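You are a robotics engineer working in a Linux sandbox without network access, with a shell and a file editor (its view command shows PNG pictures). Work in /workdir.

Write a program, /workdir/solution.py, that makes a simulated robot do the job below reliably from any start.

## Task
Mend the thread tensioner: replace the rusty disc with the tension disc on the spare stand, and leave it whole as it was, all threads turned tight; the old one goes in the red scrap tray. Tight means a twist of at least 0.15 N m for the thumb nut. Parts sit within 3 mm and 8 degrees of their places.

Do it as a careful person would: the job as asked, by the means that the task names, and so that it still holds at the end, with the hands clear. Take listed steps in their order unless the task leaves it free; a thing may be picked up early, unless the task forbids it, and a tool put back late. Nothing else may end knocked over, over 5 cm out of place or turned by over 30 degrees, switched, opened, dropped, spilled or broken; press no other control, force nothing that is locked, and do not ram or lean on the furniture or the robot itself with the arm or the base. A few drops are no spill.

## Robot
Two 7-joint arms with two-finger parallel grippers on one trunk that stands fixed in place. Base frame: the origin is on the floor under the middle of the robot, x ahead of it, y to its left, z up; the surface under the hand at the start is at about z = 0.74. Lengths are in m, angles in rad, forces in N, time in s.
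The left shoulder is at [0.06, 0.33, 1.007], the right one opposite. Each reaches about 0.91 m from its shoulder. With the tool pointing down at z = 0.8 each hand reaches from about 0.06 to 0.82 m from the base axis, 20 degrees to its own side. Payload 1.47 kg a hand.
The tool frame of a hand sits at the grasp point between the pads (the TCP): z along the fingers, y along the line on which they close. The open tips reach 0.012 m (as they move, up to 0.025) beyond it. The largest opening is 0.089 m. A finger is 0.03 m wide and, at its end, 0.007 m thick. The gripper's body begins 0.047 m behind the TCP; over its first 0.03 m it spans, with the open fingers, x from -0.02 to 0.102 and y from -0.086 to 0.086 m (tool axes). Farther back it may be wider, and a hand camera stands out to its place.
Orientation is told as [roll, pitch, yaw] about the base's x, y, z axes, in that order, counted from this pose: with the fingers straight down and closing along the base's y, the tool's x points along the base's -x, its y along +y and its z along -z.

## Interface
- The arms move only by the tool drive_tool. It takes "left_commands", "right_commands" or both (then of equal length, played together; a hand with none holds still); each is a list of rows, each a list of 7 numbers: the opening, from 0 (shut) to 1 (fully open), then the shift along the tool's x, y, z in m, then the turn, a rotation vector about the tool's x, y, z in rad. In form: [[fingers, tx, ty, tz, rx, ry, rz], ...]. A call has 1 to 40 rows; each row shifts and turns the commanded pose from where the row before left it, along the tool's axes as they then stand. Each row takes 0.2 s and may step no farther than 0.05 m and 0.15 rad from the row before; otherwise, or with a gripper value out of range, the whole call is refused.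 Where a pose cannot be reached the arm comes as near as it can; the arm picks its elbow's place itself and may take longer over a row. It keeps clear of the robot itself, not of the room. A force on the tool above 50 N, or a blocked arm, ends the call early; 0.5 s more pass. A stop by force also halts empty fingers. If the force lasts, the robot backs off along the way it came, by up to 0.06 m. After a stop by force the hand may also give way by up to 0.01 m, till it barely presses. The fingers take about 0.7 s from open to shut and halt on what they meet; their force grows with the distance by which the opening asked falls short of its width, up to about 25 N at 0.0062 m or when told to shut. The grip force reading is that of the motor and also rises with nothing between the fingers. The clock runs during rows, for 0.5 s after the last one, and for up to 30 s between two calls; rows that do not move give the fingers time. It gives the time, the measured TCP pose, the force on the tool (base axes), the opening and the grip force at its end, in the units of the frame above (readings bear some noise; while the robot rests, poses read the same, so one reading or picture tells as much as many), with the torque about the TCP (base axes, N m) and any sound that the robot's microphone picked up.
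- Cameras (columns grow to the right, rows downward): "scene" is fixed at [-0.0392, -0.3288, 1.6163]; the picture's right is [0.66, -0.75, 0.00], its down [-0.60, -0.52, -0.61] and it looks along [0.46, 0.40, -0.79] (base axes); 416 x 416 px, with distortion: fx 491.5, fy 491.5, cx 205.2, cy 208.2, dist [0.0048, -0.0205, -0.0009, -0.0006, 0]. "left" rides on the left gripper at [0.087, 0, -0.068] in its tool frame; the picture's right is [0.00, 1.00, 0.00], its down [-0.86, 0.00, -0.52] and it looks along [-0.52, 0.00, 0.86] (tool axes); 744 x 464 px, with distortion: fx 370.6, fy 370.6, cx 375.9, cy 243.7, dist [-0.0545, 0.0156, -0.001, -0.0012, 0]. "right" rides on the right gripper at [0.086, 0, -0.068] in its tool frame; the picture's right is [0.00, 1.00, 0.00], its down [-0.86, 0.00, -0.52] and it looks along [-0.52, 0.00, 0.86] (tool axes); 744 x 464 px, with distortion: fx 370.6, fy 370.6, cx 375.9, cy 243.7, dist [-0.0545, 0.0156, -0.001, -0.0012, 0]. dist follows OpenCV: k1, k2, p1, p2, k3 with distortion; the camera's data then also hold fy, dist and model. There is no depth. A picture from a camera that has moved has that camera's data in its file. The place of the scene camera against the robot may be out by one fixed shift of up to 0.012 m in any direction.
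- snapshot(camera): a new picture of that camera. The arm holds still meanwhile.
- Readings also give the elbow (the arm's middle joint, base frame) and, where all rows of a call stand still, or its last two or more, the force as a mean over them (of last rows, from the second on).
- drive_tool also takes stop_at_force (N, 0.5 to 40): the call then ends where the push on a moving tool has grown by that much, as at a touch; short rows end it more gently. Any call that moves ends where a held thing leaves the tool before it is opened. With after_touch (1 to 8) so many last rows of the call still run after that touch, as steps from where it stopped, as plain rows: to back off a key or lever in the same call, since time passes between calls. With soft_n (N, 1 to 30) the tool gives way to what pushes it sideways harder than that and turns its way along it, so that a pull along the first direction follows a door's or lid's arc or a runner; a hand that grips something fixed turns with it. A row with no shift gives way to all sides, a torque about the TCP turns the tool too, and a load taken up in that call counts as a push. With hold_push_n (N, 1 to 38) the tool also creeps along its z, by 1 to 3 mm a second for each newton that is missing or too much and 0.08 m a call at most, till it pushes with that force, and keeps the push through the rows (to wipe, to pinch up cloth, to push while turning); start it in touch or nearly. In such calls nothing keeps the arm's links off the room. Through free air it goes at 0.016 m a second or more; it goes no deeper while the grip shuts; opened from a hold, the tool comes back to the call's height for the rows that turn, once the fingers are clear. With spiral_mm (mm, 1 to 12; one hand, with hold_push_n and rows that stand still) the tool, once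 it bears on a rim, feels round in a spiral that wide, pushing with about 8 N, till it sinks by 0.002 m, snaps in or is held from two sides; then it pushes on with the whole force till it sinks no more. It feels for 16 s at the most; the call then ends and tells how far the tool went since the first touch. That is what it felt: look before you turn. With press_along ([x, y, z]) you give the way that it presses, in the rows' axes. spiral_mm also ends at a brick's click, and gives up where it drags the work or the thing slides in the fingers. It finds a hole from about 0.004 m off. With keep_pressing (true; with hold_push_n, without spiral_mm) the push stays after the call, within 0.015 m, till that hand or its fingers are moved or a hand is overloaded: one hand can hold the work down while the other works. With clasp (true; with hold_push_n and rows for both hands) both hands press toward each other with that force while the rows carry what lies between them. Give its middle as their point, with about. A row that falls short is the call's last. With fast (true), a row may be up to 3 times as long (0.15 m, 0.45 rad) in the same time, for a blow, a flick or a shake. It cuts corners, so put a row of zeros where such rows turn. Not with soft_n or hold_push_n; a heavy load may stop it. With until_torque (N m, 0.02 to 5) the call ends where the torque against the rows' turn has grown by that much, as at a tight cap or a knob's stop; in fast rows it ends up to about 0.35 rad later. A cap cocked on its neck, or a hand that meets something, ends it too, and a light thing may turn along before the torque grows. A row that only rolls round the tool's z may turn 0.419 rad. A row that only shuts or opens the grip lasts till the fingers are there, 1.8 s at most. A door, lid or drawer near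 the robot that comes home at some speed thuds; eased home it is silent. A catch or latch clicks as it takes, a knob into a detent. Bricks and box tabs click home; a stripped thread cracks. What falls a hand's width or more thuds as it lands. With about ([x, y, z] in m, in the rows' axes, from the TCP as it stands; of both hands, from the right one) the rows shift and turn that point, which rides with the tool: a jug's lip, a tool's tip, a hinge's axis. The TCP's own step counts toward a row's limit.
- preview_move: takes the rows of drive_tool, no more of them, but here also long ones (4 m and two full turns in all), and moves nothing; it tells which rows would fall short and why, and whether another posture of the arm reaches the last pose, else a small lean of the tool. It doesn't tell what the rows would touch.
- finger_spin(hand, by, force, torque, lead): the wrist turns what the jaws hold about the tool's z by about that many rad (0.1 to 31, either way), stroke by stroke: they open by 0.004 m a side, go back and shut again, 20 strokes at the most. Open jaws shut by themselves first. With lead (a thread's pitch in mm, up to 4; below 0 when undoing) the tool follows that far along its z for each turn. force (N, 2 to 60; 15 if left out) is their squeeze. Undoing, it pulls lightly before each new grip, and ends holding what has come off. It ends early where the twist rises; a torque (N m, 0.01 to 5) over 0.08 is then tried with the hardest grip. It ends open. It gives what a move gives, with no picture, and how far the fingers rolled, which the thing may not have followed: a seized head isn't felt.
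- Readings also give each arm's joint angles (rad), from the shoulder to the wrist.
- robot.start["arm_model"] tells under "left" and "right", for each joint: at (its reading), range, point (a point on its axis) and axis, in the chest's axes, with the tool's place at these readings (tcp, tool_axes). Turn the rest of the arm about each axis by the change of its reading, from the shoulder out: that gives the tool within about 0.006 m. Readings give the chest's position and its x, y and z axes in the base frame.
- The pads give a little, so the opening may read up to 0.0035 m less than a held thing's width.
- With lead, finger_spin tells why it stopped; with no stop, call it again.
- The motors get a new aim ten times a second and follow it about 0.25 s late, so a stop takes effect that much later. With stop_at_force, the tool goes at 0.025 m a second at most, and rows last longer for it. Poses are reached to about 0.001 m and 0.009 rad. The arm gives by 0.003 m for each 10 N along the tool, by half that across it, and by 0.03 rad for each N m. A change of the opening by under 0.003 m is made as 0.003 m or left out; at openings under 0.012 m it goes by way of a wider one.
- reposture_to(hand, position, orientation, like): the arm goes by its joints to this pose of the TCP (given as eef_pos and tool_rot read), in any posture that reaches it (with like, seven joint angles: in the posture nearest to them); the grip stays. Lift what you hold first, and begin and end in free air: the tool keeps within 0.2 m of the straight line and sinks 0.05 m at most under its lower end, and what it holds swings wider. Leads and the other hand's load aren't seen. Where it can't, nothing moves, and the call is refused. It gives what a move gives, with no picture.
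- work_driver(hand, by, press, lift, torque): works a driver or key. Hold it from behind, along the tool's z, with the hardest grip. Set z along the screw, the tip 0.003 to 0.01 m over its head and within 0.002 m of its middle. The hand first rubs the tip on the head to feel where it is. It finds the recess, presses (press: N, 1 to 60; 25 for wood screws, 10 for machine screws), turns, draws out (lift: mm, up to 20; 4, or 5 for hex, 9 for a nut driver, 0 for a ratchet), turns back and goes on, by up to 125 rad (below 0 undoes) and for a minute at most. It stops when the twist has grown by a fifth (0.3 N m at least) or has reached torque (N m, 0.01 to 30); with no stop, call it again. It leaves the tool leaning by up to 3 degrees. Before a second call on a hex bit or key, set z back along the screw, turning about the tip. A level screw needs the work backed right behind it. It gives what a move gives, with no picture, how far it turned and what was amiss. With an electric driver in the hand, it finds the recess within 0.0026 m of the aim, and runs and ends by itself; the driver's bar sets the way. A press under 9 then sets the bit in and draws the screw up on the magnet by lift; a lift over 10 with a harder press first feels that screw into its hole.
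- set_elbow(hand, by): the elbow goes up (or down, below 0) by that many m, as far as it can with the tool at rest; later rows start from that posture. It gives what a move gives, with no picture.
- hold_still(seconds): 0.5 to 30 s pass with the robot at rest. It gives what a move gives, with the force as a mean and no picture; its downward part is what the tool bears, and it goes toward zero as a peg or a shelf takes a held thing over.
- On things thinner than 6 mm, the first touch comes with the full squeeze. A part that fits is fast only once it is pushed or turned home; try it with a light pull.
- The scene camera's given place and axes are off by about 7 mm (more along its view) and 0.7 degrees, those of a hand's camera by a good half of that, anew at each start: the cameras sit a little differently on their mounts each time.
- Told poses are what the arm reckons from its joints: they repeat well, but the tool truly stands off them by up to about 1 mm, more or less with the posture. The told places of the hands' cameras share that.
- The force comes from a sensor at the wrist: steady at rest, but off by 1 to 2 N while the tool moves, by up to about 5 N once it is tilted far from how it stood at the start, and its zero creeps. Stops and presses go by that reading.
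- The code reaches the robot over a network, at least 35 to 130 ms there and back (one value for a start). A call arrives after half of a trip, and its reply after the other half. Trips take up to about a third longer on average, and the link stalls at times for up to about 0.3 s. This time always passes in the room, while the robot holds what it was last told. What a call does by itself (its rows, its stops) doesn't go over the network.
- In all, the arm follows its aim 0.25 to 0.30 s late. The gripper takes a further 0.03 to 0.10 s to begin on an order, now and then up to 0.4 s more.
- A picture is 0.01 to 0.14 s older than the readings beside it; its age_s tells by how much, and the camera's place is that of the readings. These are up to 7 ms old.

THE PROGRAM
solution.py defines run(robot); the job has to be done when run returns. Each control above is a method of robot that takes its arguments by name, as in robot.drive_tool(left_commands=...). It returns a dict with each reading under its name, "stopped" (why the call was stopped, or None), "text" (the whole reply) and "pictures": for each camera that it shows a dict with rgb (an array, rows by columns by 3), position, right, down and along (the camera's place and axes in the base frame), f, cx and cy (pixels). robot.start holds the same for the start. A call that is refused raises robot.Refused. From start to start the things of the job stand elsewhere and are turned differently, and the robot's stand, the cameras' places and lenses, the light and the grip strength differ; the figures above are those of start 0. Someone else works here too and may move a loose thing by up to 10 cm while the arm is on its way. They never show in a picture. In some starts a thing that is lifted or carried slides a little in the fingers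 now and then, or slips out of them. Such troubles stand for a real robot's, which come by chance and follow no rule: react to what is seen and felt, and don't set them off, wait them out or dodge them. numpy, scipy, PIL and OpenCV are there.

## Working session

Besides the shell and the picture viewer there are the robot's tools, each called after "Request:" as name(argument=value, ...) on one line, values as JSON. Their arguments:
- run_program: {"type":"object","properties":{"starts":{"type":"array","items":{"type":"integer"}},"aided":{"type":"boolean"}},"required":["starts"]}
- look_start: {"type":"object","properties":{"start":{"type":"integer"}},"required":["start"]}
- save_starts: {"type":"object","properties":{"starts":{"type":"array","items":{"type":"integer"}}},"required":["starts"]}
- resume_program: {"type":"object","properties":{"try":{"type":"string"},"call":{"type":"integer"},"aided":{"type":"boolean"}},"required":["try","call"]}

Start 0 reads:
t: 0.0
left_eef_pos: [0.3353, 0.2019, 1.1251]
left_tool_rot: [0.0, 0.0, -0.002]
left_ft_force: [0.1, -0.1, -0.1]
left_moment: [0.01, 0.01, 0.0]
left_finger_gap: 0.0889
left_grip_force: 0.0
left_joint angles: [0.892, -0.6, -0.3, 2.096, -0.168, 1.625, -2.51]
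left_elbow: [-0.0062, 0.4361, 1.2769]
right_eef_pos: [0.4366, -0.1536, 1.0399]
right_tool_rot: [0.002, -0.002, 0.0]
right_ft_force: [0.1, 0.0, -0.1]
right_moment: [0.0, 0.02, 0.0]
right_finger_gap: 0.0889
right_grip_force: 0.0
right_joint angles: [1.452, -0.358, -0.871, 2.051, -0.279, 1.335, -2.463]
right_elbow: [0.0912, -0.405, 1.293]
chest position: [0.0, 0.0001, 1.0072]
chest axes: [[1.0, -0.0004, 0.0], [0.0004, 1.0, 0.0], [0.0, 0.0, 1.0]]
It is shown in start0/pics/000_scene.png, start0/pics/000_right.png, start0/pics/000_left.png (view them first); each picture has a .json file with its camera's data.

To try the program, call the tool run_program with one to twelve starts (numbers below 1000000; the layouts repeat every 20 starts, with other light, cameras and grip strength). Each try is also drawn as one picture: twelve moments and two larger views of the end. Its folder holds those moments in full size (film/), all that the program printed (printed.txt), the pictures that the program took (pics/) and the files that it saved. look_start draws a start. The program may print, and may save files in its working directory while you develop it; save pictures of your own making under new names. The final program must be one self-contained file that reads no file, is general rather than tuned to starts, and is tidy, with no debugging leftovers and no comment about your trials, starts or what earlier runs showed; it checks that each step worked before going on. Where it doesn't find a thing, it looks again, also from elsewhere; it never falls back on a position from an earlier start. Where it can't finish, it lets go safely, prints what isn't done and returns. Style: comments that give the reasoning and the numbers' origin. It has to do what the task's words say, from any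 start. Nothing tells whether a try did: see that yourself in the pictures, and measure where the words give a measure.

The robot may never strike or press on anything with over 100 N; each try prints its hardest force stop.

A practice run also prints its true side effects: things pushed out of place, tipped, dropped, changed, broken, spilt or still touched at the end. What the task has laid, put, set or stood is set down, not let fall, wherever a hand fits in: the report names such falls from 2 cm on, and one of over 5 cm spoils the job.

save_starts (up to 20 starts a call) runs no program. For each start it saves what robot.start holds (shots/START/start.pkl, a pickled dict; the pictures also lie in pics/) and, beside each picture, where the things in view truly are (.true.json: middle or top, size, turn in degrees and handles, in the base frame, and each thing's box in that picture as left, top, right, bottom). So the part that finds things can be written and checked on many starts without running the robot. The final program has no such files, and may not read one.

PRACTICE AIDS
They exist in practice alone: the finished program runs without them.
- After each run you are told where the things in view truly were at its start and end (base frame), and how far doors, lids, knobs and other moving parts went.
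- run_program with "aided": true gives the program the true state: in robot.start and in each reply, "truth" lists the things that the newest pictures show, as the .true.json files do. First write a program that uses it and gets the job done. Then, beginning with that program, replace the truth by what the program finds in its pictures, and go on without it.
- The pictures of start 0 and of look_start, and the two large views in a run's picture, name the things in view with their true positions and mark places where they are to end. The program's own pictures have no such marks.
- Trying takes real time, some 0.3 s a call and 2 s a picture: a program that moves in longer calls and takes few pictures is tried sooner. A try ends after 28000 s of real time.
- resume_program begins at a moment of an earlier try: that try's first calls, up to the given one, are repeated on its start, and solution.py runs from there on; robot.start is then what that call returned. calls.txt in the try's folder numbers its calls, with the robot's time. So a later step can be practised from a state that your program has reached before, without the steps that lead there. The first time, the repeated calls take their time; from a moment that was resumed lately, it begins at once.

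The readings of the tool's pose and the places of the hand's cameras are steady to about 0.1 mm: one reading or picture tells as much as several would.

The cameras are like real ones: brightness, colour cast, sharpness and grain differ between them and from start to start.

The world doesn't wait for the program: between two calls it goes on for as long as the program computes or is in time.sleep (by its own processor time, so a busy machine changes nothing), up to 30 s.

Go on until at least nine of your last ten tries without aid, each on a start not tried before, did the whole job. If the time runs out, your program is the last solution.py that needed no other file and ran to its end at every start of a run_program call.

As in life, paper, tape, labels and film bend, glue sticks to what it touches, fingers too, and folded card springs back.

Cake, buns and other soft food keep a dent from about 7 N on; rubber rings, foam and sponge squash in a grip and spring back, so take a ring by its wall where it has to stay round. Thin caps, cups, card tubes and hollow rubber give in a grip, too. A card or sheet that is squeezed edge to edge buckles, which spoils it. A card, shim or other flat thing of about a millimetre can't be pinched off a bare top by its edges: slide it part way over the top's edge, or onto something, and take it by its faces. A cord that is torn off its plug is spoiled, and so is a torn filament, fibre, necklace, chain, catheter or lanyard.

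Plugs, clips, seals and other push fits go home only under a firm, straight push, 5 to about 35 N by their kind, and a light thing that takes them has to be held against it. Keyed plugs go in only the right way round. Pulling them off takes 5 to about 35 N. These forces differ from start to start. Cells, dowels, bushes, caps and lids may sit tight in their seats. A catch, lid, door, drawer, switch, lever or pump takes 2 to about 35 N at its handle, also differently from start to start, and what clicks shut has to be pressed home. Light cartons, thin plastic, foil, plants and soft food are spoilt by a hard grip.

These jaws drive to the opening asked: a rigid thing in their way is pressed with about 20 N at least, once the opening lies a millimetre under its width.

```bash
cd /workdir; ls -laR . | head -50; cat start0/pics/*.json
```

```text
.:
total 16
drwxr-xr-x  4 agent agent 4096 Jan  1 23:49 .
drwxr-xr-x 22 root  root  4096 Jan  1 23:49 ..
drwxr-xr-x  2 agent agent 4096 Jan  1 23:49 pics
drwxr-xr-x  3 agent agent 4096 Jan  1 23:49 start0

./pics:
total 8
drwxr-xr-x 2 agent agent 4096 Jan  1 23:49 .
drwxr-xr-x 4 agent agent 4096 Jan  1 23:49 ..

./start0:
total 12
drwxr-xr-x 3 agent agent 4096 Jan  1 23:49 .
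drwxr-xr-x 4 agent agent 4096 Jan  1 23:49 ..
drwxr-xr-x 2 agent agent 4096 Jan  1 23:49 pics

./start0/pics:
total 1164
drwxr-xr-x 2 agent agent   4096 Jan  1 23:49 .
drwxr-xr-x 3 agent agent   4096 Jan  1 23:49 ..
-rw-r--r-- 1 agent agent    276 Jan  1  1970 000_left.json
-rw-r--r-- 1 agent agent 513637 Jan  1  1970 000_left.png
-rw-r--r-- 1 agent agent    273 Jan  1  1970 000_right.json
-rw-r--r-- 1 agent agent 379076 Jan  1  1970 000_right.png
-rw-r--r-- 1 agent agent    275 Jan  1  1970 000_scene.json
-rw-r--r-- 1 agent agent 270852 Jan  1  1970 000_scene.png
{"position": [0.2486, 0.2018, 1.1922], "right": [0.0018, 1.0, -0.0003], "down": [0.8559, -0.0013, 0.5172], "along": [0.5172, -0.0012, -0.8559], "f": 370.6, "cx": 375.9, "cy": 243.7, "fy": 370.6, "dist": [-0.0545, 0.0156, -0.001, -0.0012, 0], "model": "radial", "age_s": 0.081}{"position": [0.3492, -0.1541, 1.1074], "right": [0.001, 1.0, 0.001], "down": [0.8551, -0.0013, 0.5185], "along": [0.5185, 0.0004, -0.8551], "f": 370.6, "cx": 375.9, "cy": 243.7, "fy": 370.6, "dist": [-0.0545, 0.0156, -0.001, -0.0012, 0], "model": "radial", "age_s": 0.096}{"position": [-0.0392, -0.3288, 1.6163], "right": [0.659, -0.7521, 0.0], "down": [-0.5977, -0.5237, -0.607], "along": [0.4566, 0.4, -0.7947], "f": 491.5, "cx": 205.2, "cy": 208.2, "fy": 491.5, "dist": [0.0048, -0.0205, -0.0009, -0.0006, 0], "model": "radial", "age_s": 0.106}
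```

View /workdir/start0/pics/000_scene.png

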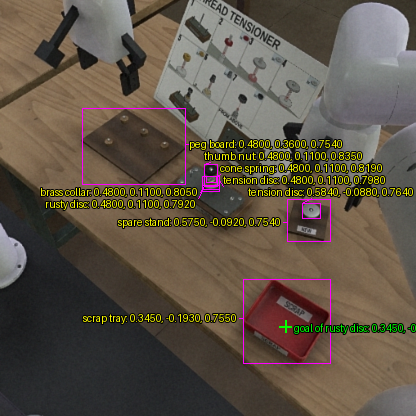

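View /workdir/start0/pics/000_right.png

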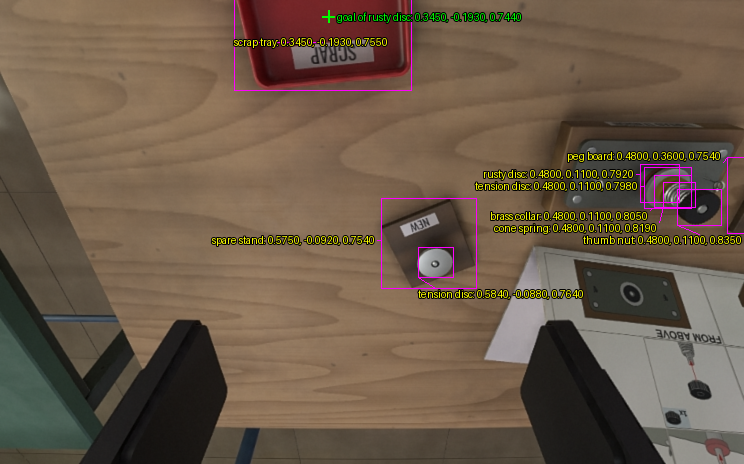

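View /workdir/start0/pics/000_left.png

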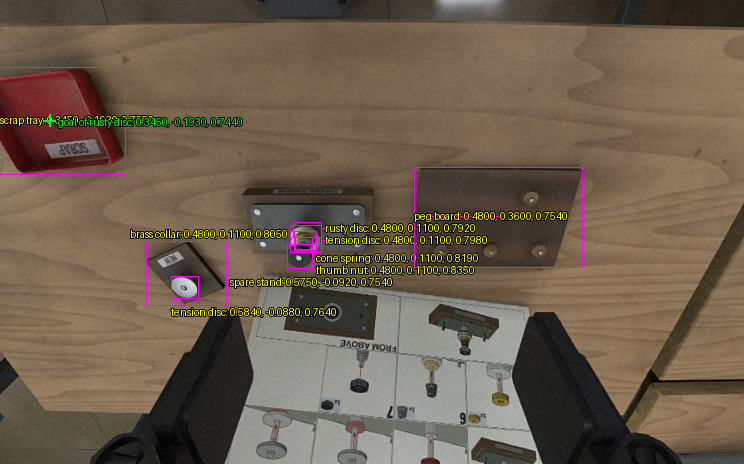

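Request:
save_starts(starts=[0,1,2,3,4,5,6,7,8,9,10,11,12,13,14,15,16,17,18,19])

```text
shots/0: start.pkl, pics/000_scene.true.json, pics/000_right.true.json, pics/000_left.true.json
shots/1: start.pkl, pics/000_scene.true.json, pics/000_right.true.json, pics/000_left.true.json
shots/2: start.pkl, pics/000_scene.true.json, pics/000_right.true.json, pics/000_left.true.json
shots/3: start.pkl, pics/000_scene.true.json, pics/000_right.true.json, pics/000_left.true.json
shots/4: start.pkl, pics/000_scene.true.json, pics/000_right.true.json, pics/000_left.true.json
shots/5: start.pkl, pics/000_scene.true.json, pics/000_right.true.json, pics/000_left.true.json
shots/6: start.pkl, pics/000_scene.true.json, pics/000_right.true.json, pics/000_left.true.json
shots/7: start.pkl, pics/000_scene.true.json, pics/000_right.true.json, pics/000_left.true.json
shots/8: start.pkl, pics/000_scene.true.json, pics/000_right.true.json, pics/000_left.true.json
shots/9: start.pkl, pics/000_scene.true.json, pics/000_right.true.json, pics/000_left.true.json
shots/10: start.pkl, pics/000_scene.true.json, pics/000_right.true.json, pics/000_left.true.json
shots/11: start.pkl, pics/000_scene.true.json, pics/000_right.true.json, pics/000_left.true.json
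shots/12: start.pkl, pics/000_scene.true.json, pics/000_right.true.json, pics/000_left.true.json
shots/13: start.pkl, pics/000_scene.true.json, pics/000_right.true.json, pics/000_left.true.json
shots/14: start.pkl, pics/000_scene.true.json, pics/000_right.true.json, pics/000_left.true.json
shots/15: start.pkl, pics/000_scene.true.json, pics/000_right.true.json, pics/000_left.true.json
shots/16: start.pkl, pics/000_scene.true.json, pics/000_right.true.json, pics/000_left.true.json
shots/17: start.pkl, pics/000_scene.true.json, pics/000_right.true.json, pics/000_left.true.json
shots/18: start.pkl, pics/000_scene.true.json, pics/000_right.true.json, pics/000_left.true.json
shots/19: start.pkl, pics/000_scene.true.json, pics/000_right.true.json, pics/000_left.true.json
```

```bash
cd /workdir; ls -R shots | head -30; for f in shots/0/pics/*.true.json; do echo $f; cat $f; echo; done; nproc; free -g; python3 -c "import cv2, scipy, numpy; print(cv2.__version__, scipy.__version__, numpy.__version__)"; pip list 2>/dev/null
```

```text
shots:
0
1
10
11
12
13
14
15
16
17
18
19
2
3
4
5
6
7
8
9

shots/0:
pics
start.pkl

shots/0/pics:
000_left.json
000_left.png
000_left.true.json
shots/0/pics/000_left.true.json
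{"time_s": 0.0, "things": [{"name": "tension disc", "centre": [0.584, -0.088, 0.764], "size": [0.038, 0.038, 0.006], "yaw": -65.0, "tilt": 0, "foot_top_z": [0.761, 0.767], "box": [171, 276, 198, 298]}, {"name": "tension disc", "centre": [0.48, 0.11, 0.798], "size": [0.038, 0.038, 0.006], "yaw": -90.0, "tilt": 0, "foot_top_z": [0.795, 0.801], "box": [290, 225, 321, 252]}, {"name": "brass collar", "centre": [0.48, 0.11, 0.805], "size": [0.026, 0.026, 0.008], "yaw": -90.0, "tilt": 0, "foot_top_z": [0.801, 0.809], "box": [294, 231, 316, 250]}, {"name": "cone spring", "centre": [0.48, 0.11, 0.819], "size": [0.022, 0.022, 0.02], "yaw": -90.0, "tilt": 0, "foot_top_z": [0.809, 0.829], "box": [295, 237, 312, 249]}, {"name": "thumb nut", "centre": [0.48, 0.11, 0.835], "size": [0.028, 0.028, 0.013], "yaw": -90.0, "tilt": 0, "foot_top_z": [0.829, 0.842], "box": [287, 244, 312, 268]}, {"name": "rusty disc", "centre": [0.48, 0.11, 0.792], "size": [0.038, 0.038, 0.006], "yaw": -90.0, "tilt": 0, "foot_top_z": [0.789, 0.795], "box": [293, 222, 321, 237]}, {"name": "red scrap tray", "top": [0.345, -0.193, 0.744], "size": [0.12, 0.1], "yaw": -85.0}, {"name": "scrap tray", "centre": [0.345, -0.193, 0.755], "size": [0.13, 0.11, 0.03], "yaw": -85.0, "tilt": 0, "foot_top_z": [0.74, 0.77], "box": [-19, 67, 125, 174]}, {"name": "spare stand", "centre": [0.575, -0.092, 0.754], "size": [0.08, 0.09, 0.028], "yaw": -65.0, "tilt": 0, "foot_top_z": [0.74, 0.768], "box": [146, 241, 226, 305]}, {"name": "peg board", "centre": [0.48, 0.36, 0.754], "size": [0.21, 0.15, 0.028], "yaw": -90.0, "tilt": 0, "foot_top_z": [0.74, 0.768], "box": [414, 167, 582, 267]}]}
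shots/0/pics/000_right.true.json
{"time_s": 0.0, "things": [{"name": "tension disc", "centre": [0.584, -0.088, 0.764], "size": [0.038, 0.038, 0.006], "yaw": -65.0, "tilt": 0, "foot_top_z": [0.761, 0.767], "box": [418, 247, 453, 277]}, {"name": "tension disc", "centre": [0.48, 0.11, 0.798], "size": [0.038, 0.038, 0.006], "yaw": -90.0, "tilt": 0, "foot_top_z": [0.795, 0.801], "box": [644, 167, 691, 208]}, {"name": "brass collar", "centre": [0.48, 0.11, 0.805], "size": [0.026, 0.026, 0.008], "yaw": -90.0, "tilt": 0, "foot_top_z": [0.801, 0.809], "box": [654, 175, 691, 207]}, {"name": "cone spring", "centre": [0.48, 0.11, 0.819], "size": [0.022, 0.022, 0.02], "yaw": -90.0, "tilt": 0, "foot_top_z": [0.809, 0.829], "box": [663, 182, 695, 207]}, {"name": "thumb nut", "centre": [0.48, 0.11, 0.835], "size": [0.028, 0.028, 0.013], "yaw": -90.0, "tilt": 0, "foot_top_z": [0.829, 0.842], "box": [677, 189, 721, 225]}, {"name": "rusty disc", "centre": [0.48, 0.11, 0.792], "size": [0.038, 0.038, 0.006], "yaw": -90.0, "tilt": 0, "foot_top_z": [0.789, 0.795], "box": [640, 164, 679, 202]}, {"name": "red scrap tray", "top": [0.345, -0.193, 0.744], "size": [0.12, 0.1], "yaw": -85.0}, {"name": "scrap tray", "centre": [0.345, -0.193, 0.755], "size": [0.13, 0.11, 0.03], "yaw": -85.0, "tilt": 0, "foot_top_z": [0.74, 0.77], "box": [234, -6, 411, 90]}, {"name": "spare stand", "centre": [0.575, -0.092, 0.754], "size": [0.08, 0.09, 0.028], "yaw": -65.0, "tilt": 0, "foot_top_z": [0.74, 0.768], "box": [381, 198, 476, 288]}, {"name": "peg board", "centre": [0.48, 0.36, 0.754], "size": [0.21, 0.15, 0.028], "yaw": -90.0, "tilt": 0, "foot_top_z": [0.74, 0.768], "box": [727, 157, 768, 233]}]}
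shots/0/pics/000_scene.true.json
{"time_s": 0.0, "things": [{"name": "tension disc", "centre": [0.584, -0.088, 0.764], "size": [0.038, 0.038, 0.006], "yaw": -65.0, "tilt": 0, "foot_top_z": [0.761, 0.767], "box": [302, 203, 320, 218]}, {"name": "tension disc", "centre": [0.48, 0.11, 0.798], "size": [0.038, 0.038, 0.006], "yaw": -90.0, "tilt": 0, "foot_top_z": [0.795, 0.801], "box": [202, 176, 219, 189]}, {"name": "brass collar", "centre": [0.48, 0.11, 0.805], "size": [0.026, 0.026, 0.008], "yaw": -90.0, "tilt": 0, "foot_top_z": [0.801, 0.809], "box": [204, 176, 217, 186]}, {"name": "cone spring", "centre": [0.48, 0.11, 0.819], "size": [0.022, 0.022, 0.02], "yaw": -90.0, "tilt": 0, "foot_top_z": [0.809, 0.829], "box": [206, 176, 216, 182]}, {"name": "thumb nut", "centre": [0.48, 0.11, 0.835], "size": [0.028, 0.028, 0.013], "yaw": -90.0, "tilt": 0, "foot_top_z": [0.829, 0.842], "box": [204, 164, 217, 176]}, {"name": "rusty disc", "centre": [0.48, 0.11, 0.792], "size": [0.038, 0.038, 0.006], "yaw": -90.0, "tilt": 0, "foot_top_z": [0.789, 0.795], "box": [202, 185, 219, 191]}, {"name": "red scrap tray", "top": [0.345, -0.193, 0.744], "size": [0.12, 0.1], "yaw": -85.0}, {"name": "scrap tray", "centre": [0.345, -0.193, 0.755], "size": [0.13, 0.11, 0.03], "yaw": -85.0, "tilt": 0, "foot_top_z": [0.74, 0.77], "box": [243, 279, 330, 363]}, {"name": "spare stand", "centre": [0.575, -0.092, 0.754], "size": [0.08, 0.09, 0.028], "yaw": -65.0, "tilt": 0, "foot_top_z": [0.74, 0.768], "box": [287, 199, 330, 241]}, {"name": "peg board", "centre": [0.48, 0.36, 0.754], "size": [0.21, 0.15, 0.028], "yaw": -90.0, "tilt": 0, "foot_top_z": [0.74, 0.768], "box": [82, 108, 185, 184]}]}
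2
               total        used        free      shared  buff/cache   available
Mem:               3           0           3           0           0           3
Swap:              0           0           0
4.12.0 1.16.1 2.3.5
```

```bash
cd /workdir; cat > truth.py <<'E'
import json,glob,pickle
import numpy as np
def truth(s):
    out={}
    for c in ['scene','left','right']:
        for t in json.load(open(f'shots/{s}/pics/000_{c}.true.json'))['things']:
            k=(t['name'],tuple(t.get('centre',t.get('top'))))
            out[k]=t
    return list(out.values())
if __name__=='__main__':
  for s in range(20):
    st=pickle.load(open(f'shots/{s}/start.pkl','rb'))
    print('---',s,st['left_eef_pos'],st['right_eef_pos'],st['chest position'], st['pictures']['scene']['position'])
    for t in sorted(truth(s),key=lambda t:(t.get('centre',t.get('top'))[:2],t.get('centre',t.get('top'))[2])):
        print('  ',t['name'],t.get('centre',t.get('top')),t['size'],t['yaw'],t.get('foot_top_z'))
E
python3 truth.py; python3 -c "
import pickle
st=pickle.load(open('shots/0/start.pkl','rb'))
for k,v in st.items():
    if k=='pictures':
        for c,p in v.items(): print(c,{a:(b if a!='rgb' else b.shape) for a,b in p.items()})
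    else: print(k,repr(v))
"
```

```text
--- 0 [0.3353, 0.2019, 1.1251] [0.4366, -0.1536, 1.0399] [0.0, 0.0001, 1.0072] [-0.0392 -0.3288  1.6163]
   red scrap tray [0.345, -0.193, 0.744] [0.12, 0.1] -85.0 None
   scrap tray [0.345, -0.193, 0.755] [0.13, 0.11, 0.03] -85.0 [0.74, 0.77]
   rusty disc [0.48, 0.11, 0.792] [0.038, 0.038, 0.006] -90.0 [0.789, 0.795]
   tension disc [0.48, 0.11, 0.798] [0.038, 0.038, 0.006] -90.0 [0.795, 0.801]
   brass collar [0.48, 0.11, 0.805] [0.026, 0.026, 0.008] -90.0 [0.801, 0.809]
   cone spring [0.48, 0.11, 0.819] [0.022, 0.022, 0.02] -90.0 [0.809, 0.829]
   thumb nut [0.48, 0.11, 0.835] [0.028, 0.028, 0.013] -90.0 [0.829, 0.842]
   peg board [0.48, 0.36, 0.754] [0.21, 0.15, 0.028] -90.0 [0.74, 0.768]
   spare stand [0.575, -0.092, 0.754] [0.08, 0.09, 0.028] -65.0 [0.74, 0.768]
   tension disc [0.584, -0.088, 0.764] [0.038, 0.038, 0.006] -65.0 [0.761, 0.767]
--- 1 [0.3682, 0.2792, 1.0785] [0.3861, -0.064, 1.0598] [-0.0002, -0.0001, 1.007] [ 0.499  -0.6353  1.3572]
   red scrap tray [0.515, -0.128, 0.744] [0.12, 0.1] -117.0 None
   scrap tray [0.515, -0.128, 0.755] [0.13, 0.11, 0.03] -117.0 [0.74, 0.77]
   rusty disc [0.58, 0.21, 0.792] [0.038, 0.038, 0.006] -90.0 [0.789, 0.795]
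   tension disc [0.58, 0.21, 0.798] [0.038, 0.038, 0.006] -90.0 [0.795, 0.801]
   brass collar [0.58, 0.21, 0.805] [0.026, 0.026, 0.008] -90.0 [0.801, 0.809]
   cone spring [0.58, 0.21, 0.819] [0.022, 0.022, 0.02] -90.0 [0.809, 0.829]
   thumb nut [0.58, 0.21, 0.835] [0.028, 0.028, 0.013] -90.0 [0.829, 0.842]
   peg board [0.58, 0.46, 0.754] [0.21, 0.15, 0.028] -90.0 [0.74, 0.768]
   spare stand [0.594, 0.056, 0.754] [0.08, 0.09, 0.028] -103.0 [0.74, 0.768]
   tension disc [0.603, 0.053, 0.764] [0.038, 0.038, 0.006] -103.0 [0.761, 0.767]
--- 2 [0.3299, 0.2121, 1.1264] [0.3833, -0.0798, 1.0649] [-0.0, 0.0001, 1.007] [0.1091 0.5653 1.5277]
   red scrap tray [0.353, -0.123, 0.744] [0.12, 0.1] -121.0 None
   scrap tray [0.353, -0.123, 0.755] [0.13, 0.11, 0.03] -121.0 [0.74, 0.77]
   rusty disc [0.43, 0.11, 0.792] [0.038, 0.038, 0.006] -90.0 [0.789, 0.795]
   tension disc [0.43, 0.11, 0.798] [0.038, 0.038, 0.006] -90.0 [0.795, 0.801]
   brass collar [0.43, 0.11, 0.805] [0.026, 0.026, 0.008] -90.0 [0.801, 0.809]
   cone spring [0.43, 0.11, 0.819] [0.022, 0.022, 0.02] -90.0 [0.809, 0.829]
   thumb nut [0.43, 0.11, 0.835] [0.028, 0.028, 0.013] -90.0 [0.829, 0.842]
   peg board [0.43, 0.36, 0.754] [0.21, 0.15, 0.028] -90.0 [0.74, 0.768]
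   spare stand [0.53, -0.091, 0.754] [0.08, 0.09, 0.028] -59.0 [0.74, 0.768]
   tension disc [0.538, -0.086, 0.764] [0.038, 0.038, 0.006] -59.0 [0.761, 0.767]
--- 3 [0.4339, 0.47, 1.0296] [0.4603, -0.0506, 1.1284] [0.0, 0.0, 1.0071] [ 0.2423 -0.4339  1.551 ]
   red scrap tray [0.289, -0.09, 0.744] [0.12, 0.1] -84.0 None
   scrap tray [0.289, -0.09, 0.755] [0.13, 0.11, 0.03] -84.0 [0.74, 0.77]
   rusty disc [0.43, 0.21, 0.792] [0.038, 0.038, 0.006] -90.0 [0.789, 0.795]
   tension disc [0.43, 0.21, 0.798] [0.038, 0.038, 0.006] -90.0 [0.795, 0.801]
   brass collar [0.43, 0.21, 0.805] [0.026, 0.026, 0.008] -90.0 [0.801, 0.809]
   cone spring [0.43, 0.21, 0.819] [0.022, 0.022, 0.02] -90.0 [0.809, 0.829]
   thumb nut [0.43, 0.21, 0.835] [0.028, 0.028, 0.013] -90.0 [0.829, 0.842]
   peg board [0.43, 0.46, 0.754] [0.21, 0.15, 0.028] -90.0 [0.74, 0.768]
   spare stand [0.48, -0.025, 0.754] [0.08, 0.09, 0.028] -97.0 [0.74, 0.768]
   tension disc [0.489, -0.027, 0.764] [0.038, 0.038, 0.006] -97.0 [0.761, 0.767]
   leaflet [0.717, 0.109, 0.873] [0.42, 0.193, 0.265] -80.0 [0.74, 1.005]
--- 4 [0.5168, 0.3057, 1.0294] [0.4449, -0.1282, 1.0354] [0.0001, 0.0, 1.0069] [0.1934 0.7726 1.3855]
   red scrap tray [0.366, -0.149, 0.744] [0.12, 0.1] -97.0 None
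   scrap tray [0.366, -0.149, 0.755] [0.13, 0.11, 0.03] -97.0 [0.74, 0.77]
   spare stand [0.441, 0.016, 0.754] [0.08, 0.09, 0.028] -90.0 [0.74, 0.768]
   tension disc [0.451, 0.016, 0.764] [0.038, 0.038, 0.006] -90.0 [0.761, 0.767]
   rusty disc [0.48, 0.16, 0.792] [0.038, 0.038, 0.006] -90.0 [0.789, 0.795]
   tension disc [0.48, 0.16, 0.798] [0.038, 0.038, 0.006] -90.0 [0.795, 0.801]
   brass collar [0.48, 0.16, 0.805] [0.026, 0.026, 0.008] -90.0 [0.801, 0.809]
   cone spring [0.48, 0.16, 0.819] [0.022, 0.022, 0.02] -90.0 [0.809, 0.829]
   thumb nut [0.48, 0.16, 0.835] [0.028, 0.028, 0.013] -90.0 [0.829, 0.842]
   peg board [0.48, 0.41, 0.754] [0.21, 0.15, 0.028] -90.0 [0.74, 0.768]
   leaflet [0.731, 0.219, 0.873] [0.42, 0.193, 0.265] -89.0 [0.74, 1.005]
--- 5 [0.3768, 0.2686, 1.1138] [0.3867, -0.0628, 1.1047] [-0.0, 0.0001, 1.0069] [0.1017 1.041  1.406 ]
   red scrap tray [0.365, -0.176, 0.744] [0.12, 0.1] -86.0 None
   scrap tray [0.365, -0.176, 0.755] [0.13, 0.11, 0.03] -86.0 [0.74, 0.77]
   rusty disc [0.43, 0.16, 0.792] [0.038, 0.038, 0.006] -90.0 [0.789, 0.795]
   tension disc [0.43, 0.16, 0.798] [0.038, 0.038, 0.006] -90.0 [0.795, 0.801]
   brass collar [0.43, 0.16, 0.805] [0.026, 0.026, 0.008] -90.0 [0.801, 0.809]
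   cone spring [0.43, 0.16, 0.819] [0.022, 0.022, 0.02] -90.0 [0.809, 0.829]
   thumb nut [0.43, 0.16, 0.835] [0.028, 0.028, 0.013] -90.0 [0.829, 0.842]
   peg board [0.43, 0.41, 0.754] [0.21, 0.15, 0.028] -90.0 [0.74, 0.768]
   spare stand [0.481, -0.027, 0.754] [0.08, 0.09, 0.028] -91.0 [0.74, 0.768]
   tension disc [0.491, -0.028, 0.764] [0.038, 0.038, 0.006] -91.0 [0.761, 0.767]
--- 6 [0.3883, 0.2532, 1.0572] [0.3807, -0.0864, 1.0952] [-0.0001, 0.0001, 1.0068] [0.2785 0.6927 1.4432]
   spare stand [0.4, 0.07, 0.754] [0.08, 0.09, 0.028] -78.0 [0.74, 0.768]
   tension disc [0.41, 0.073, 0.764] [0.038, 0.038, 0.006] -78.0 [0.761, 0.767]
   rusty disc [0.43, 0.21, 0.792] [0.038, 0.038, 0.006] -90.0 [0.789, 0.795]
   tension disc [0.43, 0.21, 0.798] [0.038, 0.038, 0.006] -90.0 [0.795, 0.801]
   brass collar [0.43, 0.21, 0.805] [0.026, 0.026, 0.008] -90.0 [0.801, 0.809]
   cone spring [0.43, 0.21, 0.819] [0.022, 0.022, 0.02] -90.0 [0.809, 0.829]
   thumb nut [0.43, 0.21, 0.835] [0.028, 0.028, 0.013] -90.0 [0.829, 0.842]
   peg board [0.43, 0.46, 0.754] [0.21, 0.15, 0.028] -90.0 [0.74, 0.768]
   red scrap tray [0.464, -0.136, 0.744] [0.12, 0.1] -70.0 None
   scrap tray [0.464, -0.136, 0.755] [0.13, 0.11, 0.03] -70.0 [0.74, 0.77]
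   leaflet [0.746, 0.175, 0.873] [0.42, 0.193, 0.265] -91.0 [0.74, 1.005]
--- 7 [0.4052, 0.2237, 1.0398] [0.3697, -0.129, 1.1201] [0.0, 0.0001, 1.007] [0.3745 0.4975 1.5619]
   red scrap tray [0.419, -0.125, 0.744] [0.12, 0.1] -108.0 None
   scrap tray [0.419, -0.125, 0.755] [0.13, 0.11, 0.03] -108.0 [0.74, 0.77]
   rusty disc [0.48, 0.11, 0.792] [0.038, 0.038, 0.006] -90.0 [0.789, 0.795]
   tension disc [0.48, 0.11, 0.798] [0.038, 0.038, 0.006] -90.0 [0.795, 0.801]
   brass collar [0.48, 0.11, 0.805] [0.026, 0.026, 0.008] -90.0 [0.801, 0.809]
   cone spring [0.48, 0.11, 0.819] [0.022, 0.022, 0.02] -90.0 [0.809, 0.829]
   thumb nut [0.48, 0.11, 0.835] [0.028, 0.028, 0.013] -90.0 [0.829, 0.842]
   peg board [0.48, 0.36, 0.754] [0.21, 0.15, 0.028] -90.0 [0.74, 0.768]
   spare stand [0.568, -0.066, 0.754] [0.08, 0.09, 0.028] -117.0 [0.74, 0.768]
   tension disc [0.577, -0.07, 0.764] [0.038, 0.038, 0.006] -117.0 [0.761, 0.767]
--- 8 [0.4106, 0.2141, 1.0624] [0.4217, -0.1908, 1.046] [-0.0001, 0.0002, 1.0068] [0.1265 0.6755 1.3537]
   red scrap tray [0.359, -0.185, 0.744] [0.12, 0.1] -91.0 None
   scrap tray [0.359, -0.185, 0.755] [0.13, 0.11, 0.03] -91.0 [0.74, 0.77]
   rusty disc [0.43, 0.06, 0.792] [0.038, 0.038, 0.006] -90.0 [0.789, 0.795]
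   tension disc [0.43, 0.06, 0.798] [0.038, 0.038, 0.006] -90.0 [0.795, 0.801]
   brass collar [0.43, 0.06, 0.805] [0.026, 0.026, 0.008] -90.0 [0.801, 0.809]
   cone spring [0.43, 0.06, 0.819] [0.022, 0.022, 0.02] -90.0 [0.809, 0.829]
   thumb nut [0.43, 0.06, 0.835] [0.028, 0.028, 0.013] -90.0 [0.829, 0.842]
   peg board [0.43, 0.31, 0.754] [0.21, 0.15, 0.028] -90.0 [0.74, 0.768]
   spare stand [0.533, -0.138, 0.754] [0.08, 0.09, 0.028] -98.0 [0.74, 0.768]
   tension disc [0.543, -0.139, 0.764] [0.038, 0.038, 0.006] -98.0 [0.761, 0.767]
   leaflet [0.742, 0.153, 0.873] [0.42, 0.193, 0.265] -81.0 [0.74, 1.005]
--- 9 [0.4361, 0.3082, 1.045] [0.3816, -0.0896, 1.084] [0.0, 0.0, 1.0071] [ 0.2964 -0.6391  1.3824]
   red scrap tray [0.395, -0.135, 0.744] [0.12, 0.1] -63.0 None
   scrap tray [0.395, -0.135, 0.755] [0.13, 0.11, 0.03] -63.0 [0.74, 0.77]
   rusty disc [0.48, 0.16, 0.792] [0.038, 0.038, 0.006] -90.0 [0.789, 0.795]
   tension disc [0.48, 0.16, 0.798] [0.038, 0.038, 0.006] -90.0 [0.795, 0.801]
   brass collar [0.48, 0.16, 0.805] [0.026, 0.026, 0.008] -90.0 [0.801, 0.809]
   cone spring [0.48, 0.16, 0.819] [0.022, 0.022, 0.02] -90.0 [0.809, 0.829]
   thumb nut [0.48, 0.16, 0.835] [0.028, 0.028, 0.013] -90.0 [0.829, 0.842]
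   peg board [0.48, 0.41, 0.754] [0.21, 0.15, 0.028] -90.0 [0.74, 0.768]
   spare stand [0.543, 0.012, 0.754] [0.08, 0.09, 0.028] -101.0 [0.74, 0.768]
   tension disc [0.553, 0.01, 0.764] [0.038, 0.038, 0.006] -101.0 [0.761, 0.767]
   leaflet [0.789, 0.18, 0.873] [0.42, 0.193, 0.265] -85.0 [0.74, 1.005]
--- 10 [0.4231, 0.1881, 1.0255] [0.4156, -0.2035, 1.0761] [-0.0001, 0.0001, 1.007] [0.3323 0.5871 1.5735]
   red scrap tray [0.417, -0.211, 0.744] [0.12, 0.1] -94.0 None
   scrap tray [0.417, -0.211, 0.755] [0.13, 0.11, 0.03] -94.0 [0.74, 0.77]
   rusty disc [0.53, 0.06, 0.792] [0.038, 0.038, 0.006] -90.0 [0.789, 0.795]
   tension disc [0.53, 0.06, 0.798] [0.038, 0.038, 0.006] -90.0 [0.795, 0.801]
   brass collar [0.53, 0.06, 0.805] [0.026, 0.026, 0.008] -90.0 [0.801, 0.809]
   cone spring [0.53, 0.06, 0.819] [0.022, 0.022, 0.02] -90.0 [0.809, 0.829]
   thumb nut [0.53, 0.06, 0.835] [0.028, 0.028, 0.013] -90.0 [0.829, 0.842]
   peg board [0.53, 0.31, 0.754] [0.21, 0.15, 0.028] -90.0 [0.74, 0.768]
   spare stand [0.625, -0.172, 0.754] [0.08, 0.09, 0.028] -103.0 [0.74, 0.768]
   tension disc [0.635, -0.174, 0.764] [0.038, 0.038, 0.006] -103.0 [0.761, 0.767]
   leaflet [0.761, 0.156, 0.873] [0.42, 0.193, 0.265] -97.0 [0.74, 1.005]
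--- 11 [0.4019, 0.392, 1.1074] [0.46, -0.0542, 1.1151] [0.0001, -0.0, 1.007] [0.0778 0.6319 1.4473]
   red scrap tray [0.427, -0.094, 0.744] [0.12, 0.1] -110.0 None
   scrap tray [0.427, -0.094, 0.755] [0.13, 0.11, 0.03] -110.0 [0.74, 0.77]
   rusty disc [0.43, 0.21, 0.792] [0.038, 0.038, 0.006] -90.0 [0.789, 0.795]
   tension disc [0.43, 0.21, 0.798] [0.038, 0.038, 0.006] -90.0 [0.795, 0.801]
   brass collar [0.43, 0.21, 0.805] [0.026, 0.026, 0.008] -90.0 [0.801, 0.809]
   cone spring [0.43, 0.21, 0.819] [0.022, 0.022, 0.02] -90.0 [0.809, 0.829]
   thumb nut [0.43, 0.21, 0.835] [0.028, 0.028, 0.013] -90.0 [0.829, 0.842]
   peg board [0.43, 0.46, 0.754] [0.21, 0.15, 0.028] -90.0 [0.74, 0.768]
   spare stand [0.504, 0.086, 0.754] [0.08, 0.09, 0.028] -79.0 [0.74, 0.768]
   tension disc [0.513, 0.088, 0.764] [0.038, 0.038, 0.006] -79.0 [0.761, 0.767]
--- 12 [0.3974, 0.357, 1.0812] [0.4614, -0.0374, 1.0274] [-0.0, -0.0, 1.0072] [-0.0438  0.9949  1.6552]
   red scrap tray [0.304, -0.084, 0.744] [0.12, 0.1] -74.0 None
   scrap tray [0.304, -0.084, 0.755] [0.13, 0.11, 0.03] -74.0 [0.74, 0.77]
   rusty disc [0.43, 0.16, 0.792] [0.038, 0.038, 0.006] -90.0 [0.789, 0.795]
   tension disc [0.43, 0.16, 0.798] [0.038, 0.038, 0.006] -90.0 [0.795, 0.801]
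   brass collar [0.43, 0.16, 0.805] [0.026, 0.026, 0.008] -90.0 [0.801, 0.809]
   cone spring [0.43, 0.16, 0.819] [0.022, 0.022, 0.02] -90.0 [0.809, 0.829]
   thumb nut [0.43, 0.16, 0.835] [0.028, 0.028, 0.013] -90.0 [0.829, 0.842]
   peg board [0.43, 0.41, 0.754] [0.21, 0.15, 0.028] -90.0 [0.74, 0.768]
   spare stand [0.483, -0.043, 0.754] [0.08, 0.09, 0.028] -100.0 [0.74, 0.768]
   tension disc [0.493, -0.044, 0.764] [0.038, 0.038, 0.006] -100.0 [0.761, 0.767]
   leaflet [0.702, 0.222, 0.873] [0.42, 0.193, 0.265] -93.0 [0.74, 1.005]
--- 13 [0.3603, 0.1539, 1.1231] [0.4265, -0.1803, 1.0677] [0.0002, 0.0001, 1.0072] [ 0.2586 -0.6686  1.433 ]
   red scrap tray [0.452, -0.247, 0.744] [0.12, 0.1] -75.0 None
   scrap tray [0.452, -0.247, 0.755] [0.13, 0.11, 0.03] -75.0 [0.74, 0.77]
   rusty disc [0.58, 0.06, 0.792] [0.038, 0.038, 0.006] -90.0 [0.789, 0.795]
   tension disc [0.58, 0.06, 0.798] [0.038, 0.038, 0.006] -90.0 [0.795, 0.801]
   brass collar [0.58, 0.06, 0.805] [0.026, 0.026, 0.008] -90.0 [0.801, 0.809]
   cone spring [0.58, 0.06, 0.819] [0.022, 0.022, 0.02] -90.0 [0.809, 0.829]
   thumb nut [0.58, 0.06, 0.835] [0.028, 0.028, 0.013] -90.0 [0.829, 0.842]
   spare stand [0.634, -0.139, 0.754] [0.08, 0.09, 0.028] -92.0 [0.74, 0.768]
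   tension disc [0.644, -0.139, 0.764] [0.038, 0.038, 0.006] -92.0 [0.761, 0.767]
--- 14 [0.2741, 0.6685, 1.0424] [0.4606, -0.0442, 1.1039] [0.0001, 0.0, 1.0069] [0.2642 0.7322 1.6823]
   red scrap tray [0.469, -0.087, 0.744] [0.12, 0.1] -66.0 None
   scrap tray [0.469, -0.087, 0.755] [0.13, 0.11, 0.03] -66.0 [0.74, 0.77]
   felt washer [0.53, 0.21, 0.786] [0.026, 0.026, 0.005] -90.0 [0.784, 0.789]
   rusty disc [0.53, 0.21, 0.792] [0.038, 0.038, 0.006] -90.0 [0.789, 0.795]
   tension disc [0.53, 0.21, 0.798] [0.038, 0.038, 0.006] -90.0 [0.795, 0.801]
   brass collar [0.53, 0.21, 0.805] [0.026, 0.026, 0.008] -90.0 [0.801, 0.809]
   cone spring [0.53, 0.21, 0.819] [0.022, 0.022, 0.02] -90.0 [0.809, 0.829]
   thumb nut [0.53, 0.21, 0.835] [0.028, 0.028, 0.013] -90.0 [0.829, 0.842]
   peg board [0.53, 0.46, 0.754] [0.21, 0.15, 0.028] -90.0 [0.74, 0.768]
   spare stand [0.561, 0.066, 0.754] [0.08, 0.09, 0.028] -80.0 [0.74, 0.768]
   tension disc [0.57, 0.068, 0.764] [0.038, 0.038, 0.006] -80.0 [0.761, 0.767]
--- 15 [0.4219, 0.4168, 1.0292] [0.4622, -0.0317, 1.0274] [0.0001, 0.0, 1.007] [-0.0542 -0.2249  1.4597]
   red scrap tray [0.409, 0.014, 0.744] [0.12, 0.1] -89.0 None
   scrap tray [0.409, 0.014, 0.755] [0.13, 0.11, 0.03] -89.0 [0.74, 0.77]
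   rusty disc [0.53, 0.21, 0.792] [0.038, 0.038, 0.006] -90.0 [0.789, 0.795]
   tension disc [0.53, 0.21, 0.798] [0.038, 0.038, 0.006] -90.0 [0.795, 0.801]
   brass collar [0.53, 0.21, 0.805] [0.026, 0.026, 0.008] -90.0 [0.801, 0.809]
   cone spring [0.53, 0.21, 0.819] [0.022, 0.022, 0.02] -90.0 [0.809, 0.829]
   thumb nut [0.53, 0.21, 0.835] [0.028, 0.028, 0.013] -90.0 [0.829, 0.842]
   peg board [0.53, 0.46, 0.754] [0.21, 0.15, 0.028] -90.0 [0.74, 0.768]
   spare stand [0.56, 0.064, 0.754] [0.08, 0.09, 0.028] -103.0 [0.74, 0.768]
   tension disc [0.569, 0.061, 0.764] [0.038, 0.038, 0.006] -103.0 [0.761, 0.767]
--- 16 [0.3636, 0.1463, 1.1206] [0.434, -0.1618, 1.0519] [-0.0002, 0.0, 1.0069] [ 0.3431 -1.04    1.5038]
   red scrap tray [0.402, -0.099, 0.744] [0.12, 0.1] -64.0 None
   scrap tray [0.402, -0.099, 0.755] [0.13, 0.11, 0.03] -64.0 [0.74, 0.77]
   rusty disc [0.53, 0.06, 0.792] [0.038, 0.038, 0.006] -90.0 [0.789, 0.795]
   tension disc [0.53, 0.06, 0.798] [0.038, 0.038, 0.006] -90.0 [0.795, 0.801]
   brass collar [0.53, 0.06, 0.805] [0.026, 0.026, 0.008] -90.0 [0.801, 0.809]
   cone spring [0.53, 0.06, 0.819] [0.022, 0.022, 0.02] -90.0 [0.809, 0.829]
   thumb nut [0.53, 0.06, 0.835] [0.028, 0.028, 0.013] -90.0 [0.829, 0.842]
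   peg board [0.53, 0.31, 0.754] [0.21, 0.15, 0.028] -90.0 [0.74, 0.768]
   spare stand [0.613, -0.078, 0.754] [0.08, 0.09, 0.028] -114.0 [0.74, 0.768]
   tension disc [0.623, -0.082, 0.764] [0.038, 0.038, 0.006] -114.0 [0.761, 0.767]
--- 17 [0.3452, 0.1851, 1.1313] [0.4423, -0.1368, 1.031] [-0.0002, 0.0001, 1.007] [0.2643 0.5815 1.408 ]
   red scrap tray [0.379, -0.195, 0.744] [0.12, 0.1] -66.0 None
   scrap tray [0.379, -0.195, 0.755] [0.13, 0.11, 0.03] -66.0 [0.74, 0.77]
   rusty disc [0.43, 0.11, 0.792] [0.038, 0.038, 0.006] -90.0 [0.789, 0.795]
   tension disc [0.43, 0.11, 0.798] [0.038, 0.038, 0.006] -90.0 [0.795, 0.801]
   brass collar [0.43, 0.11, 0.805] [0.026, 0.026, 0.008] -90.0 [0.801, 0.809]
   cone spring [0.43, 0.11, 0.819] [0.022, 0.022, 0.02] -90.0 [0.809, 0.829]
   thumb nut [0.43, 0.11, 0.835] [0.028, 0.028, 0.013] -90.0 [0.829, 0.842]
   peg board [0.43, 0.36, 0.754] [0.21, 0.15, 0.028] -90.0 [0.74, 0.768]
   spare stand [0.519, -0.028, 0.754] [0.08, 0.09, 0.028] -91.0 [0.74, 0.768]
   tension disc [0.529, -0.028, 0.764] [0.038, 0.038, 0.006] -91.0 [0.761, 0.767]
   leaflet [0.702, -0.002, 0.873] [0.42, 0.193, 0.265] -97.0 [0.74, 1.005]
--- 18 [0.4329, 0.1639, 1.0408] [0.3685, -0.1339, 1.0965] [0.0, 0.0, 1.0069] [0.3746 0.6401 1.432 ]
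   red scrap tray [0.426, -0.181, 0.744] [0.12, 0.1] -54.0 None
   scrap tray [0.426, -0.181, 0.755] [0.13, 0.11, 0.03] -54.0 [0.74, 0.77]
   rusty disc [0.53, 0.06, 0.792] [0.038, 0.038, 0.006] -90.0 [0.789, 0.795]
   tension disc [0.53, 0.06, 0.798] [0.038, 0.038, 0.006] -90.0 [0.795, 0.801]
   brass collar [0.53, 0.06, 0.805] [0.026, 0.026, 0.008] -90.0 [0.801, 0.809]
   cone spring [0.53, 0.06, 0.819] [0.022, 0.022, 0.02] -90.0 [0.809, 0.829]
   thumb nut [0.53, 0.06, 0.835] [0.028, 0.028, 0.013] -90.0 [0.829, 0.842]
   peg board [0.53, 0.31, 0.754] [0.21, 0.15, 0.028] -90.0 [0.74, 0.768]
   spare stand [0.58, -0.143, 0.754] [0.08, 0.09, 0.028] -93.0 [0.74, 0.768]
   tension disc [0.59, -0.144, 0.764] [0.038, 0.038, 0.006] -93.0 [0.761, 0.767]
   leaflet [0.802, 0.052, 0.873] [0.42, 0.193, 0.265] -100.0 [0.74, 1.005]
--- 19 [0.4198, 0.1937, 1.072] [0.4226, -0.1891, 1.0791] [-0.0, -0.0001, 1.0068] [ 0.1597 -0.8085  1.0666]
   red scrap tray [0.34, -0.218, 0.744] [0.12, 0.1] -80.0 None
   scrap tray [0.34, -0.218, 0.755] [0.13, 0.11, 0.03] -80.0 [0.74, 0.77]
   felt washer [0.43, 0.06, 0.786] [0.026, 0.026, 0.005] -90.0 [0.784, 0.789]
   rusty disc [0.43, 0.06, 0.792] [0.038, 0.038, 0.006] -90.0 [0.789, 0.795]
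   tension disc [0.43, 0.06, 0.798] [0.038, 0.038, 0.006] -90.0 [0.795, 0.801]
   brass collar [0.43, 0.06, 0.805] [0.026, 0.026, 0.008] -90.0 [0.801, 0.809]
   cone spring [0.43, 0.06, 0.819] [0.022, 0.022, 0.02] -90.0 [0.809, 0.829]
   thumb nut [0.43, 0.06, 0.835] [0.028, 0.028, 0.013] -90.0 [0.829, 0.842]
   peg board [0.43, 0.31, 0.754] [0.21, 0.15, 0.028] -90.0 [0.74, 0.768]
   spare stand [0.532, -0.114, 0.754] [0.08, 0.09, 0.028] -64.0 [0.74, 0.768]
   tension disc [0.541, -0.11, 0.764] [0.038, 0.038, 0.006] -64.0 [0.761, 0.767]
   leaflet [0.699, 0.189, 0.873] [0.42, 0.193, 0.265] -70.0 [0.74, 1.005]
stopped None
text 't: 0.0\nleft_eef_pos: [0.3353, 0.2019, 1.1251]\nleft_tool_rot: [0.0, 0.0, -0.002]\nleft_ft_force: [0.1, -0.1, -0.1]\nleft_moment: [0.01, 0.01, 0.0]\nleft_finger_gap: 0.0889\nleft_grip_force: 0.0\nleft_joint angles: [0.892, -0.6, -0.3, 2.096, -0.168, 1.625, -2.51]\nleft_elbow: [-0.0062, 0.4361, 1.2769]\nright_eef_pos: [0.4366, -0.1536, 1.0399]\nright_tool_rot: [0.002, -0.002, 0.0]\nright_ft_force: [0.1, 0.0, -0.1]\nright_moment: [0.0, 0.02, 0.0]\nright_finger_gap: 0.0889\nright_grip_force: 0.0\nright_joint angles: [1.452, -0.358, -0.871, 2.051, -0.279, 1.335, -2.463]\nright_elbow: [0.0912, -0.405, 1.293]\nchest position: [0.0, 0.0001, 1.0072]\nchest axes: [[1.0, -0.0004, 0.0], [0.0004, 1.0, 0.0], [0.0, 0.0, 1.0]]'
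t 0.0
left_eef_pos [0.3353, 0.2019, 1.1251]
left_tool_rot [0.0, 0.0, -0.002]
left_ft_force [0.1, -0.1, -0.1]
left_moment [0.01, 0.01, 0.0]
left_finger_gap 0.0889
left_grip_force 0.0
left_joint angles [0.892, -0.6, -0.3, 2.096, -0.168, 1.625, -2.51]
left_elbow [-0.0062, 0.4361, 1.2769]
right_eef_pos [0.4366, -0.1536, 1.0399]
right_tool_rot [0.002, -0.002, 0.0]
right_ft_force [0.1, 0.0, -0.1]
right_moment [0.0, 0.02, 0.0]
right_finger_gap 0.0889
right_grip_force 0.0
right_joint angles [1.452, -0.358, -0.871, 2.051, -0.279, 1.335, -2.463]
right_elbow [0.0912, -0.405, 1.293]
chest position [0.0, 0.0001, 1.0072]
chest axes [[1.0, -0.0004, 0.0], [0.0004, 1.0, 0.0], [0.0, 0.0, 1.0]]
scene {'position': array([-0.0392, -0.3288,  1.6163]), 'right': array([ 0.659 , -0.7521,  0.    ]), 'down': array([-0.5977, -0.5237, -0.607 ]), 'along': array([ 0.4566,  0.4   , -0.7947]), 'f': 491.5, 'cx': 205.2, 'cy': 208.2, 'fy': 491.5, 'dist': array([ 0.0048, -0.0205, -0.0009, -0.0006,  0.    ]), 'model': 'radial', 'age_s': 0.106, 'rgb': (416, 416, 3)}
right {'position': array([ 0.3492, -0.1541,  1.1074]), 'right': array([0.001, 1.   , 0.001]), 'down': array([ 0.8551, -0.0013,  0.5185]), 'along': array([ 5.185e-01,  4.000e-04, -8.551e-01]), 'f': 370.6, 'cx': 375.9, 'cy': 243.7, 'fy': 370.6, 'dist': array([-0.0545,  0.0156, -0.001 , -0.0012,  0.    ]), 'model': 'radial', 'age_s': 0.096, 'rgb': (464, 744, 3)}
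left {'position': array([0.2486, 0.2018, 1.1922]), 'right': array([ 1.8e-03,  1.0e+00, -3.0e-04]), 'down': array([ 0.8559, -0.0013,  0.5172]), 'along': array([ 0.5172, -0.0012, -0.8559]), 'f': 370.6, 'cx': 375.9, 'cy': 243.7, 'fy': 370.6, 'dist': array([-0.0545,  0.0156, -0.001 , -0.0012,  0.    ]), 'model': 'radial', 'age_s': 0.081, 'rgb': (464, 744, 3)}
arm_model {'left': {'at': [0.89186, -0.60074, -0.2995, 2.09579, -0.16773, 1.62543, -2.50909], 'range': [[-3.05433, 3.05433], [-2.02458, 2.05949], [-3.05433, 3.05433], [-0.05236, 3.15905], [-3.05433, 3.05433], [-1.65806, 3.10669], [-3.05433, 3.05433]], 'point': [[0.06, 0.33, 0.0], [0.06, 0.33, 0.0], [-0.044, 0.4589, 0.2417], [-0.006, 0.4364, 0.2701], [0.2741, 0.2469, 0.3648], [0.2741, 0.2469, 0.3648], [0.3353, 0.202, 0.2678]], 'axis': [[0.0, 0.0, -1.0], [0.7782, 0.628, 0.0], [0.355, -0.4399, -0.8249], [0.5907, 0.7895, -0.1668], [-0.8049, 0.5909, -0.0539], [0.5918, 0.8061, 0.0], [0.0006, -0.0004, 1.0]], 'slides': [False, False, False, False, False, False, False], 'tcp': [0.3352, 0.202, 0.118], 'tool_axes': [[-1.0, 0.0007, 0.0006], [0.0007, 1.0, 0.0004], [-0.0006, 0.0004, -1.0]]}, 'right': {'at': [1.45246, -0.35832, -0.87092, 2.04989, -0.27908, 1.33588, -2.46196], 'range': [[-3.05433, 3.05433], [-2.02458, 2.05949], [-3.05433, 3.05433], [-0.05236, 3.15905], [-3.05433, 3.05433], [-1.65806, 3.10669], [-3.05433, 3.05433]], 'point': [[0.06, -0.33, 0.0], [0.06, -0.33, 0.0], [0.0479, -0.4321, 0.2744], [0.0915, -0.4054, 0.2862], [0.3774, -0.2016, 0.2795], [0.3774, -0.2016, 0.2795], [0.4366, -0.1536, 0.1826]], 'axis': [[0.0, 0.0, 1.0], [-0.993, 0.1181, 0.0], [-0.0414, -0.3483, 0.9365], [-0.555, 0.7874, 0.2683], [0.7564, 0.6119, -0.2312], [-0.6289, 0.7775, 0.0003], [0.001, 0.0012, -1.0]], 'slides': [False, False, False, False, False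, False, False], 'tcp': [0.4367, -0.1534, 0.0328], 'tool_axes': [[-1.0, -0.0005, -0.001], [-0.0005, 1.0, 0.0012], [0.001, 0.0012, -1.0]]}}
```

```bash
cd /workdir; python3 -c "
import cv2,numpy as np
for k in range(2):
  ims=[cv2.imread(f'shots/{s}/pics/000_scene.png') for s in range(k*10,k*10+10)]
  ims+=[ims[0]*0]*2
  cv2.imwrite(f'pics/scene{k}.png',np.vstack([np.hstack(ims[i*4:i*4+4]) for i in range(3)]))
"
```

```text
(no output)
```

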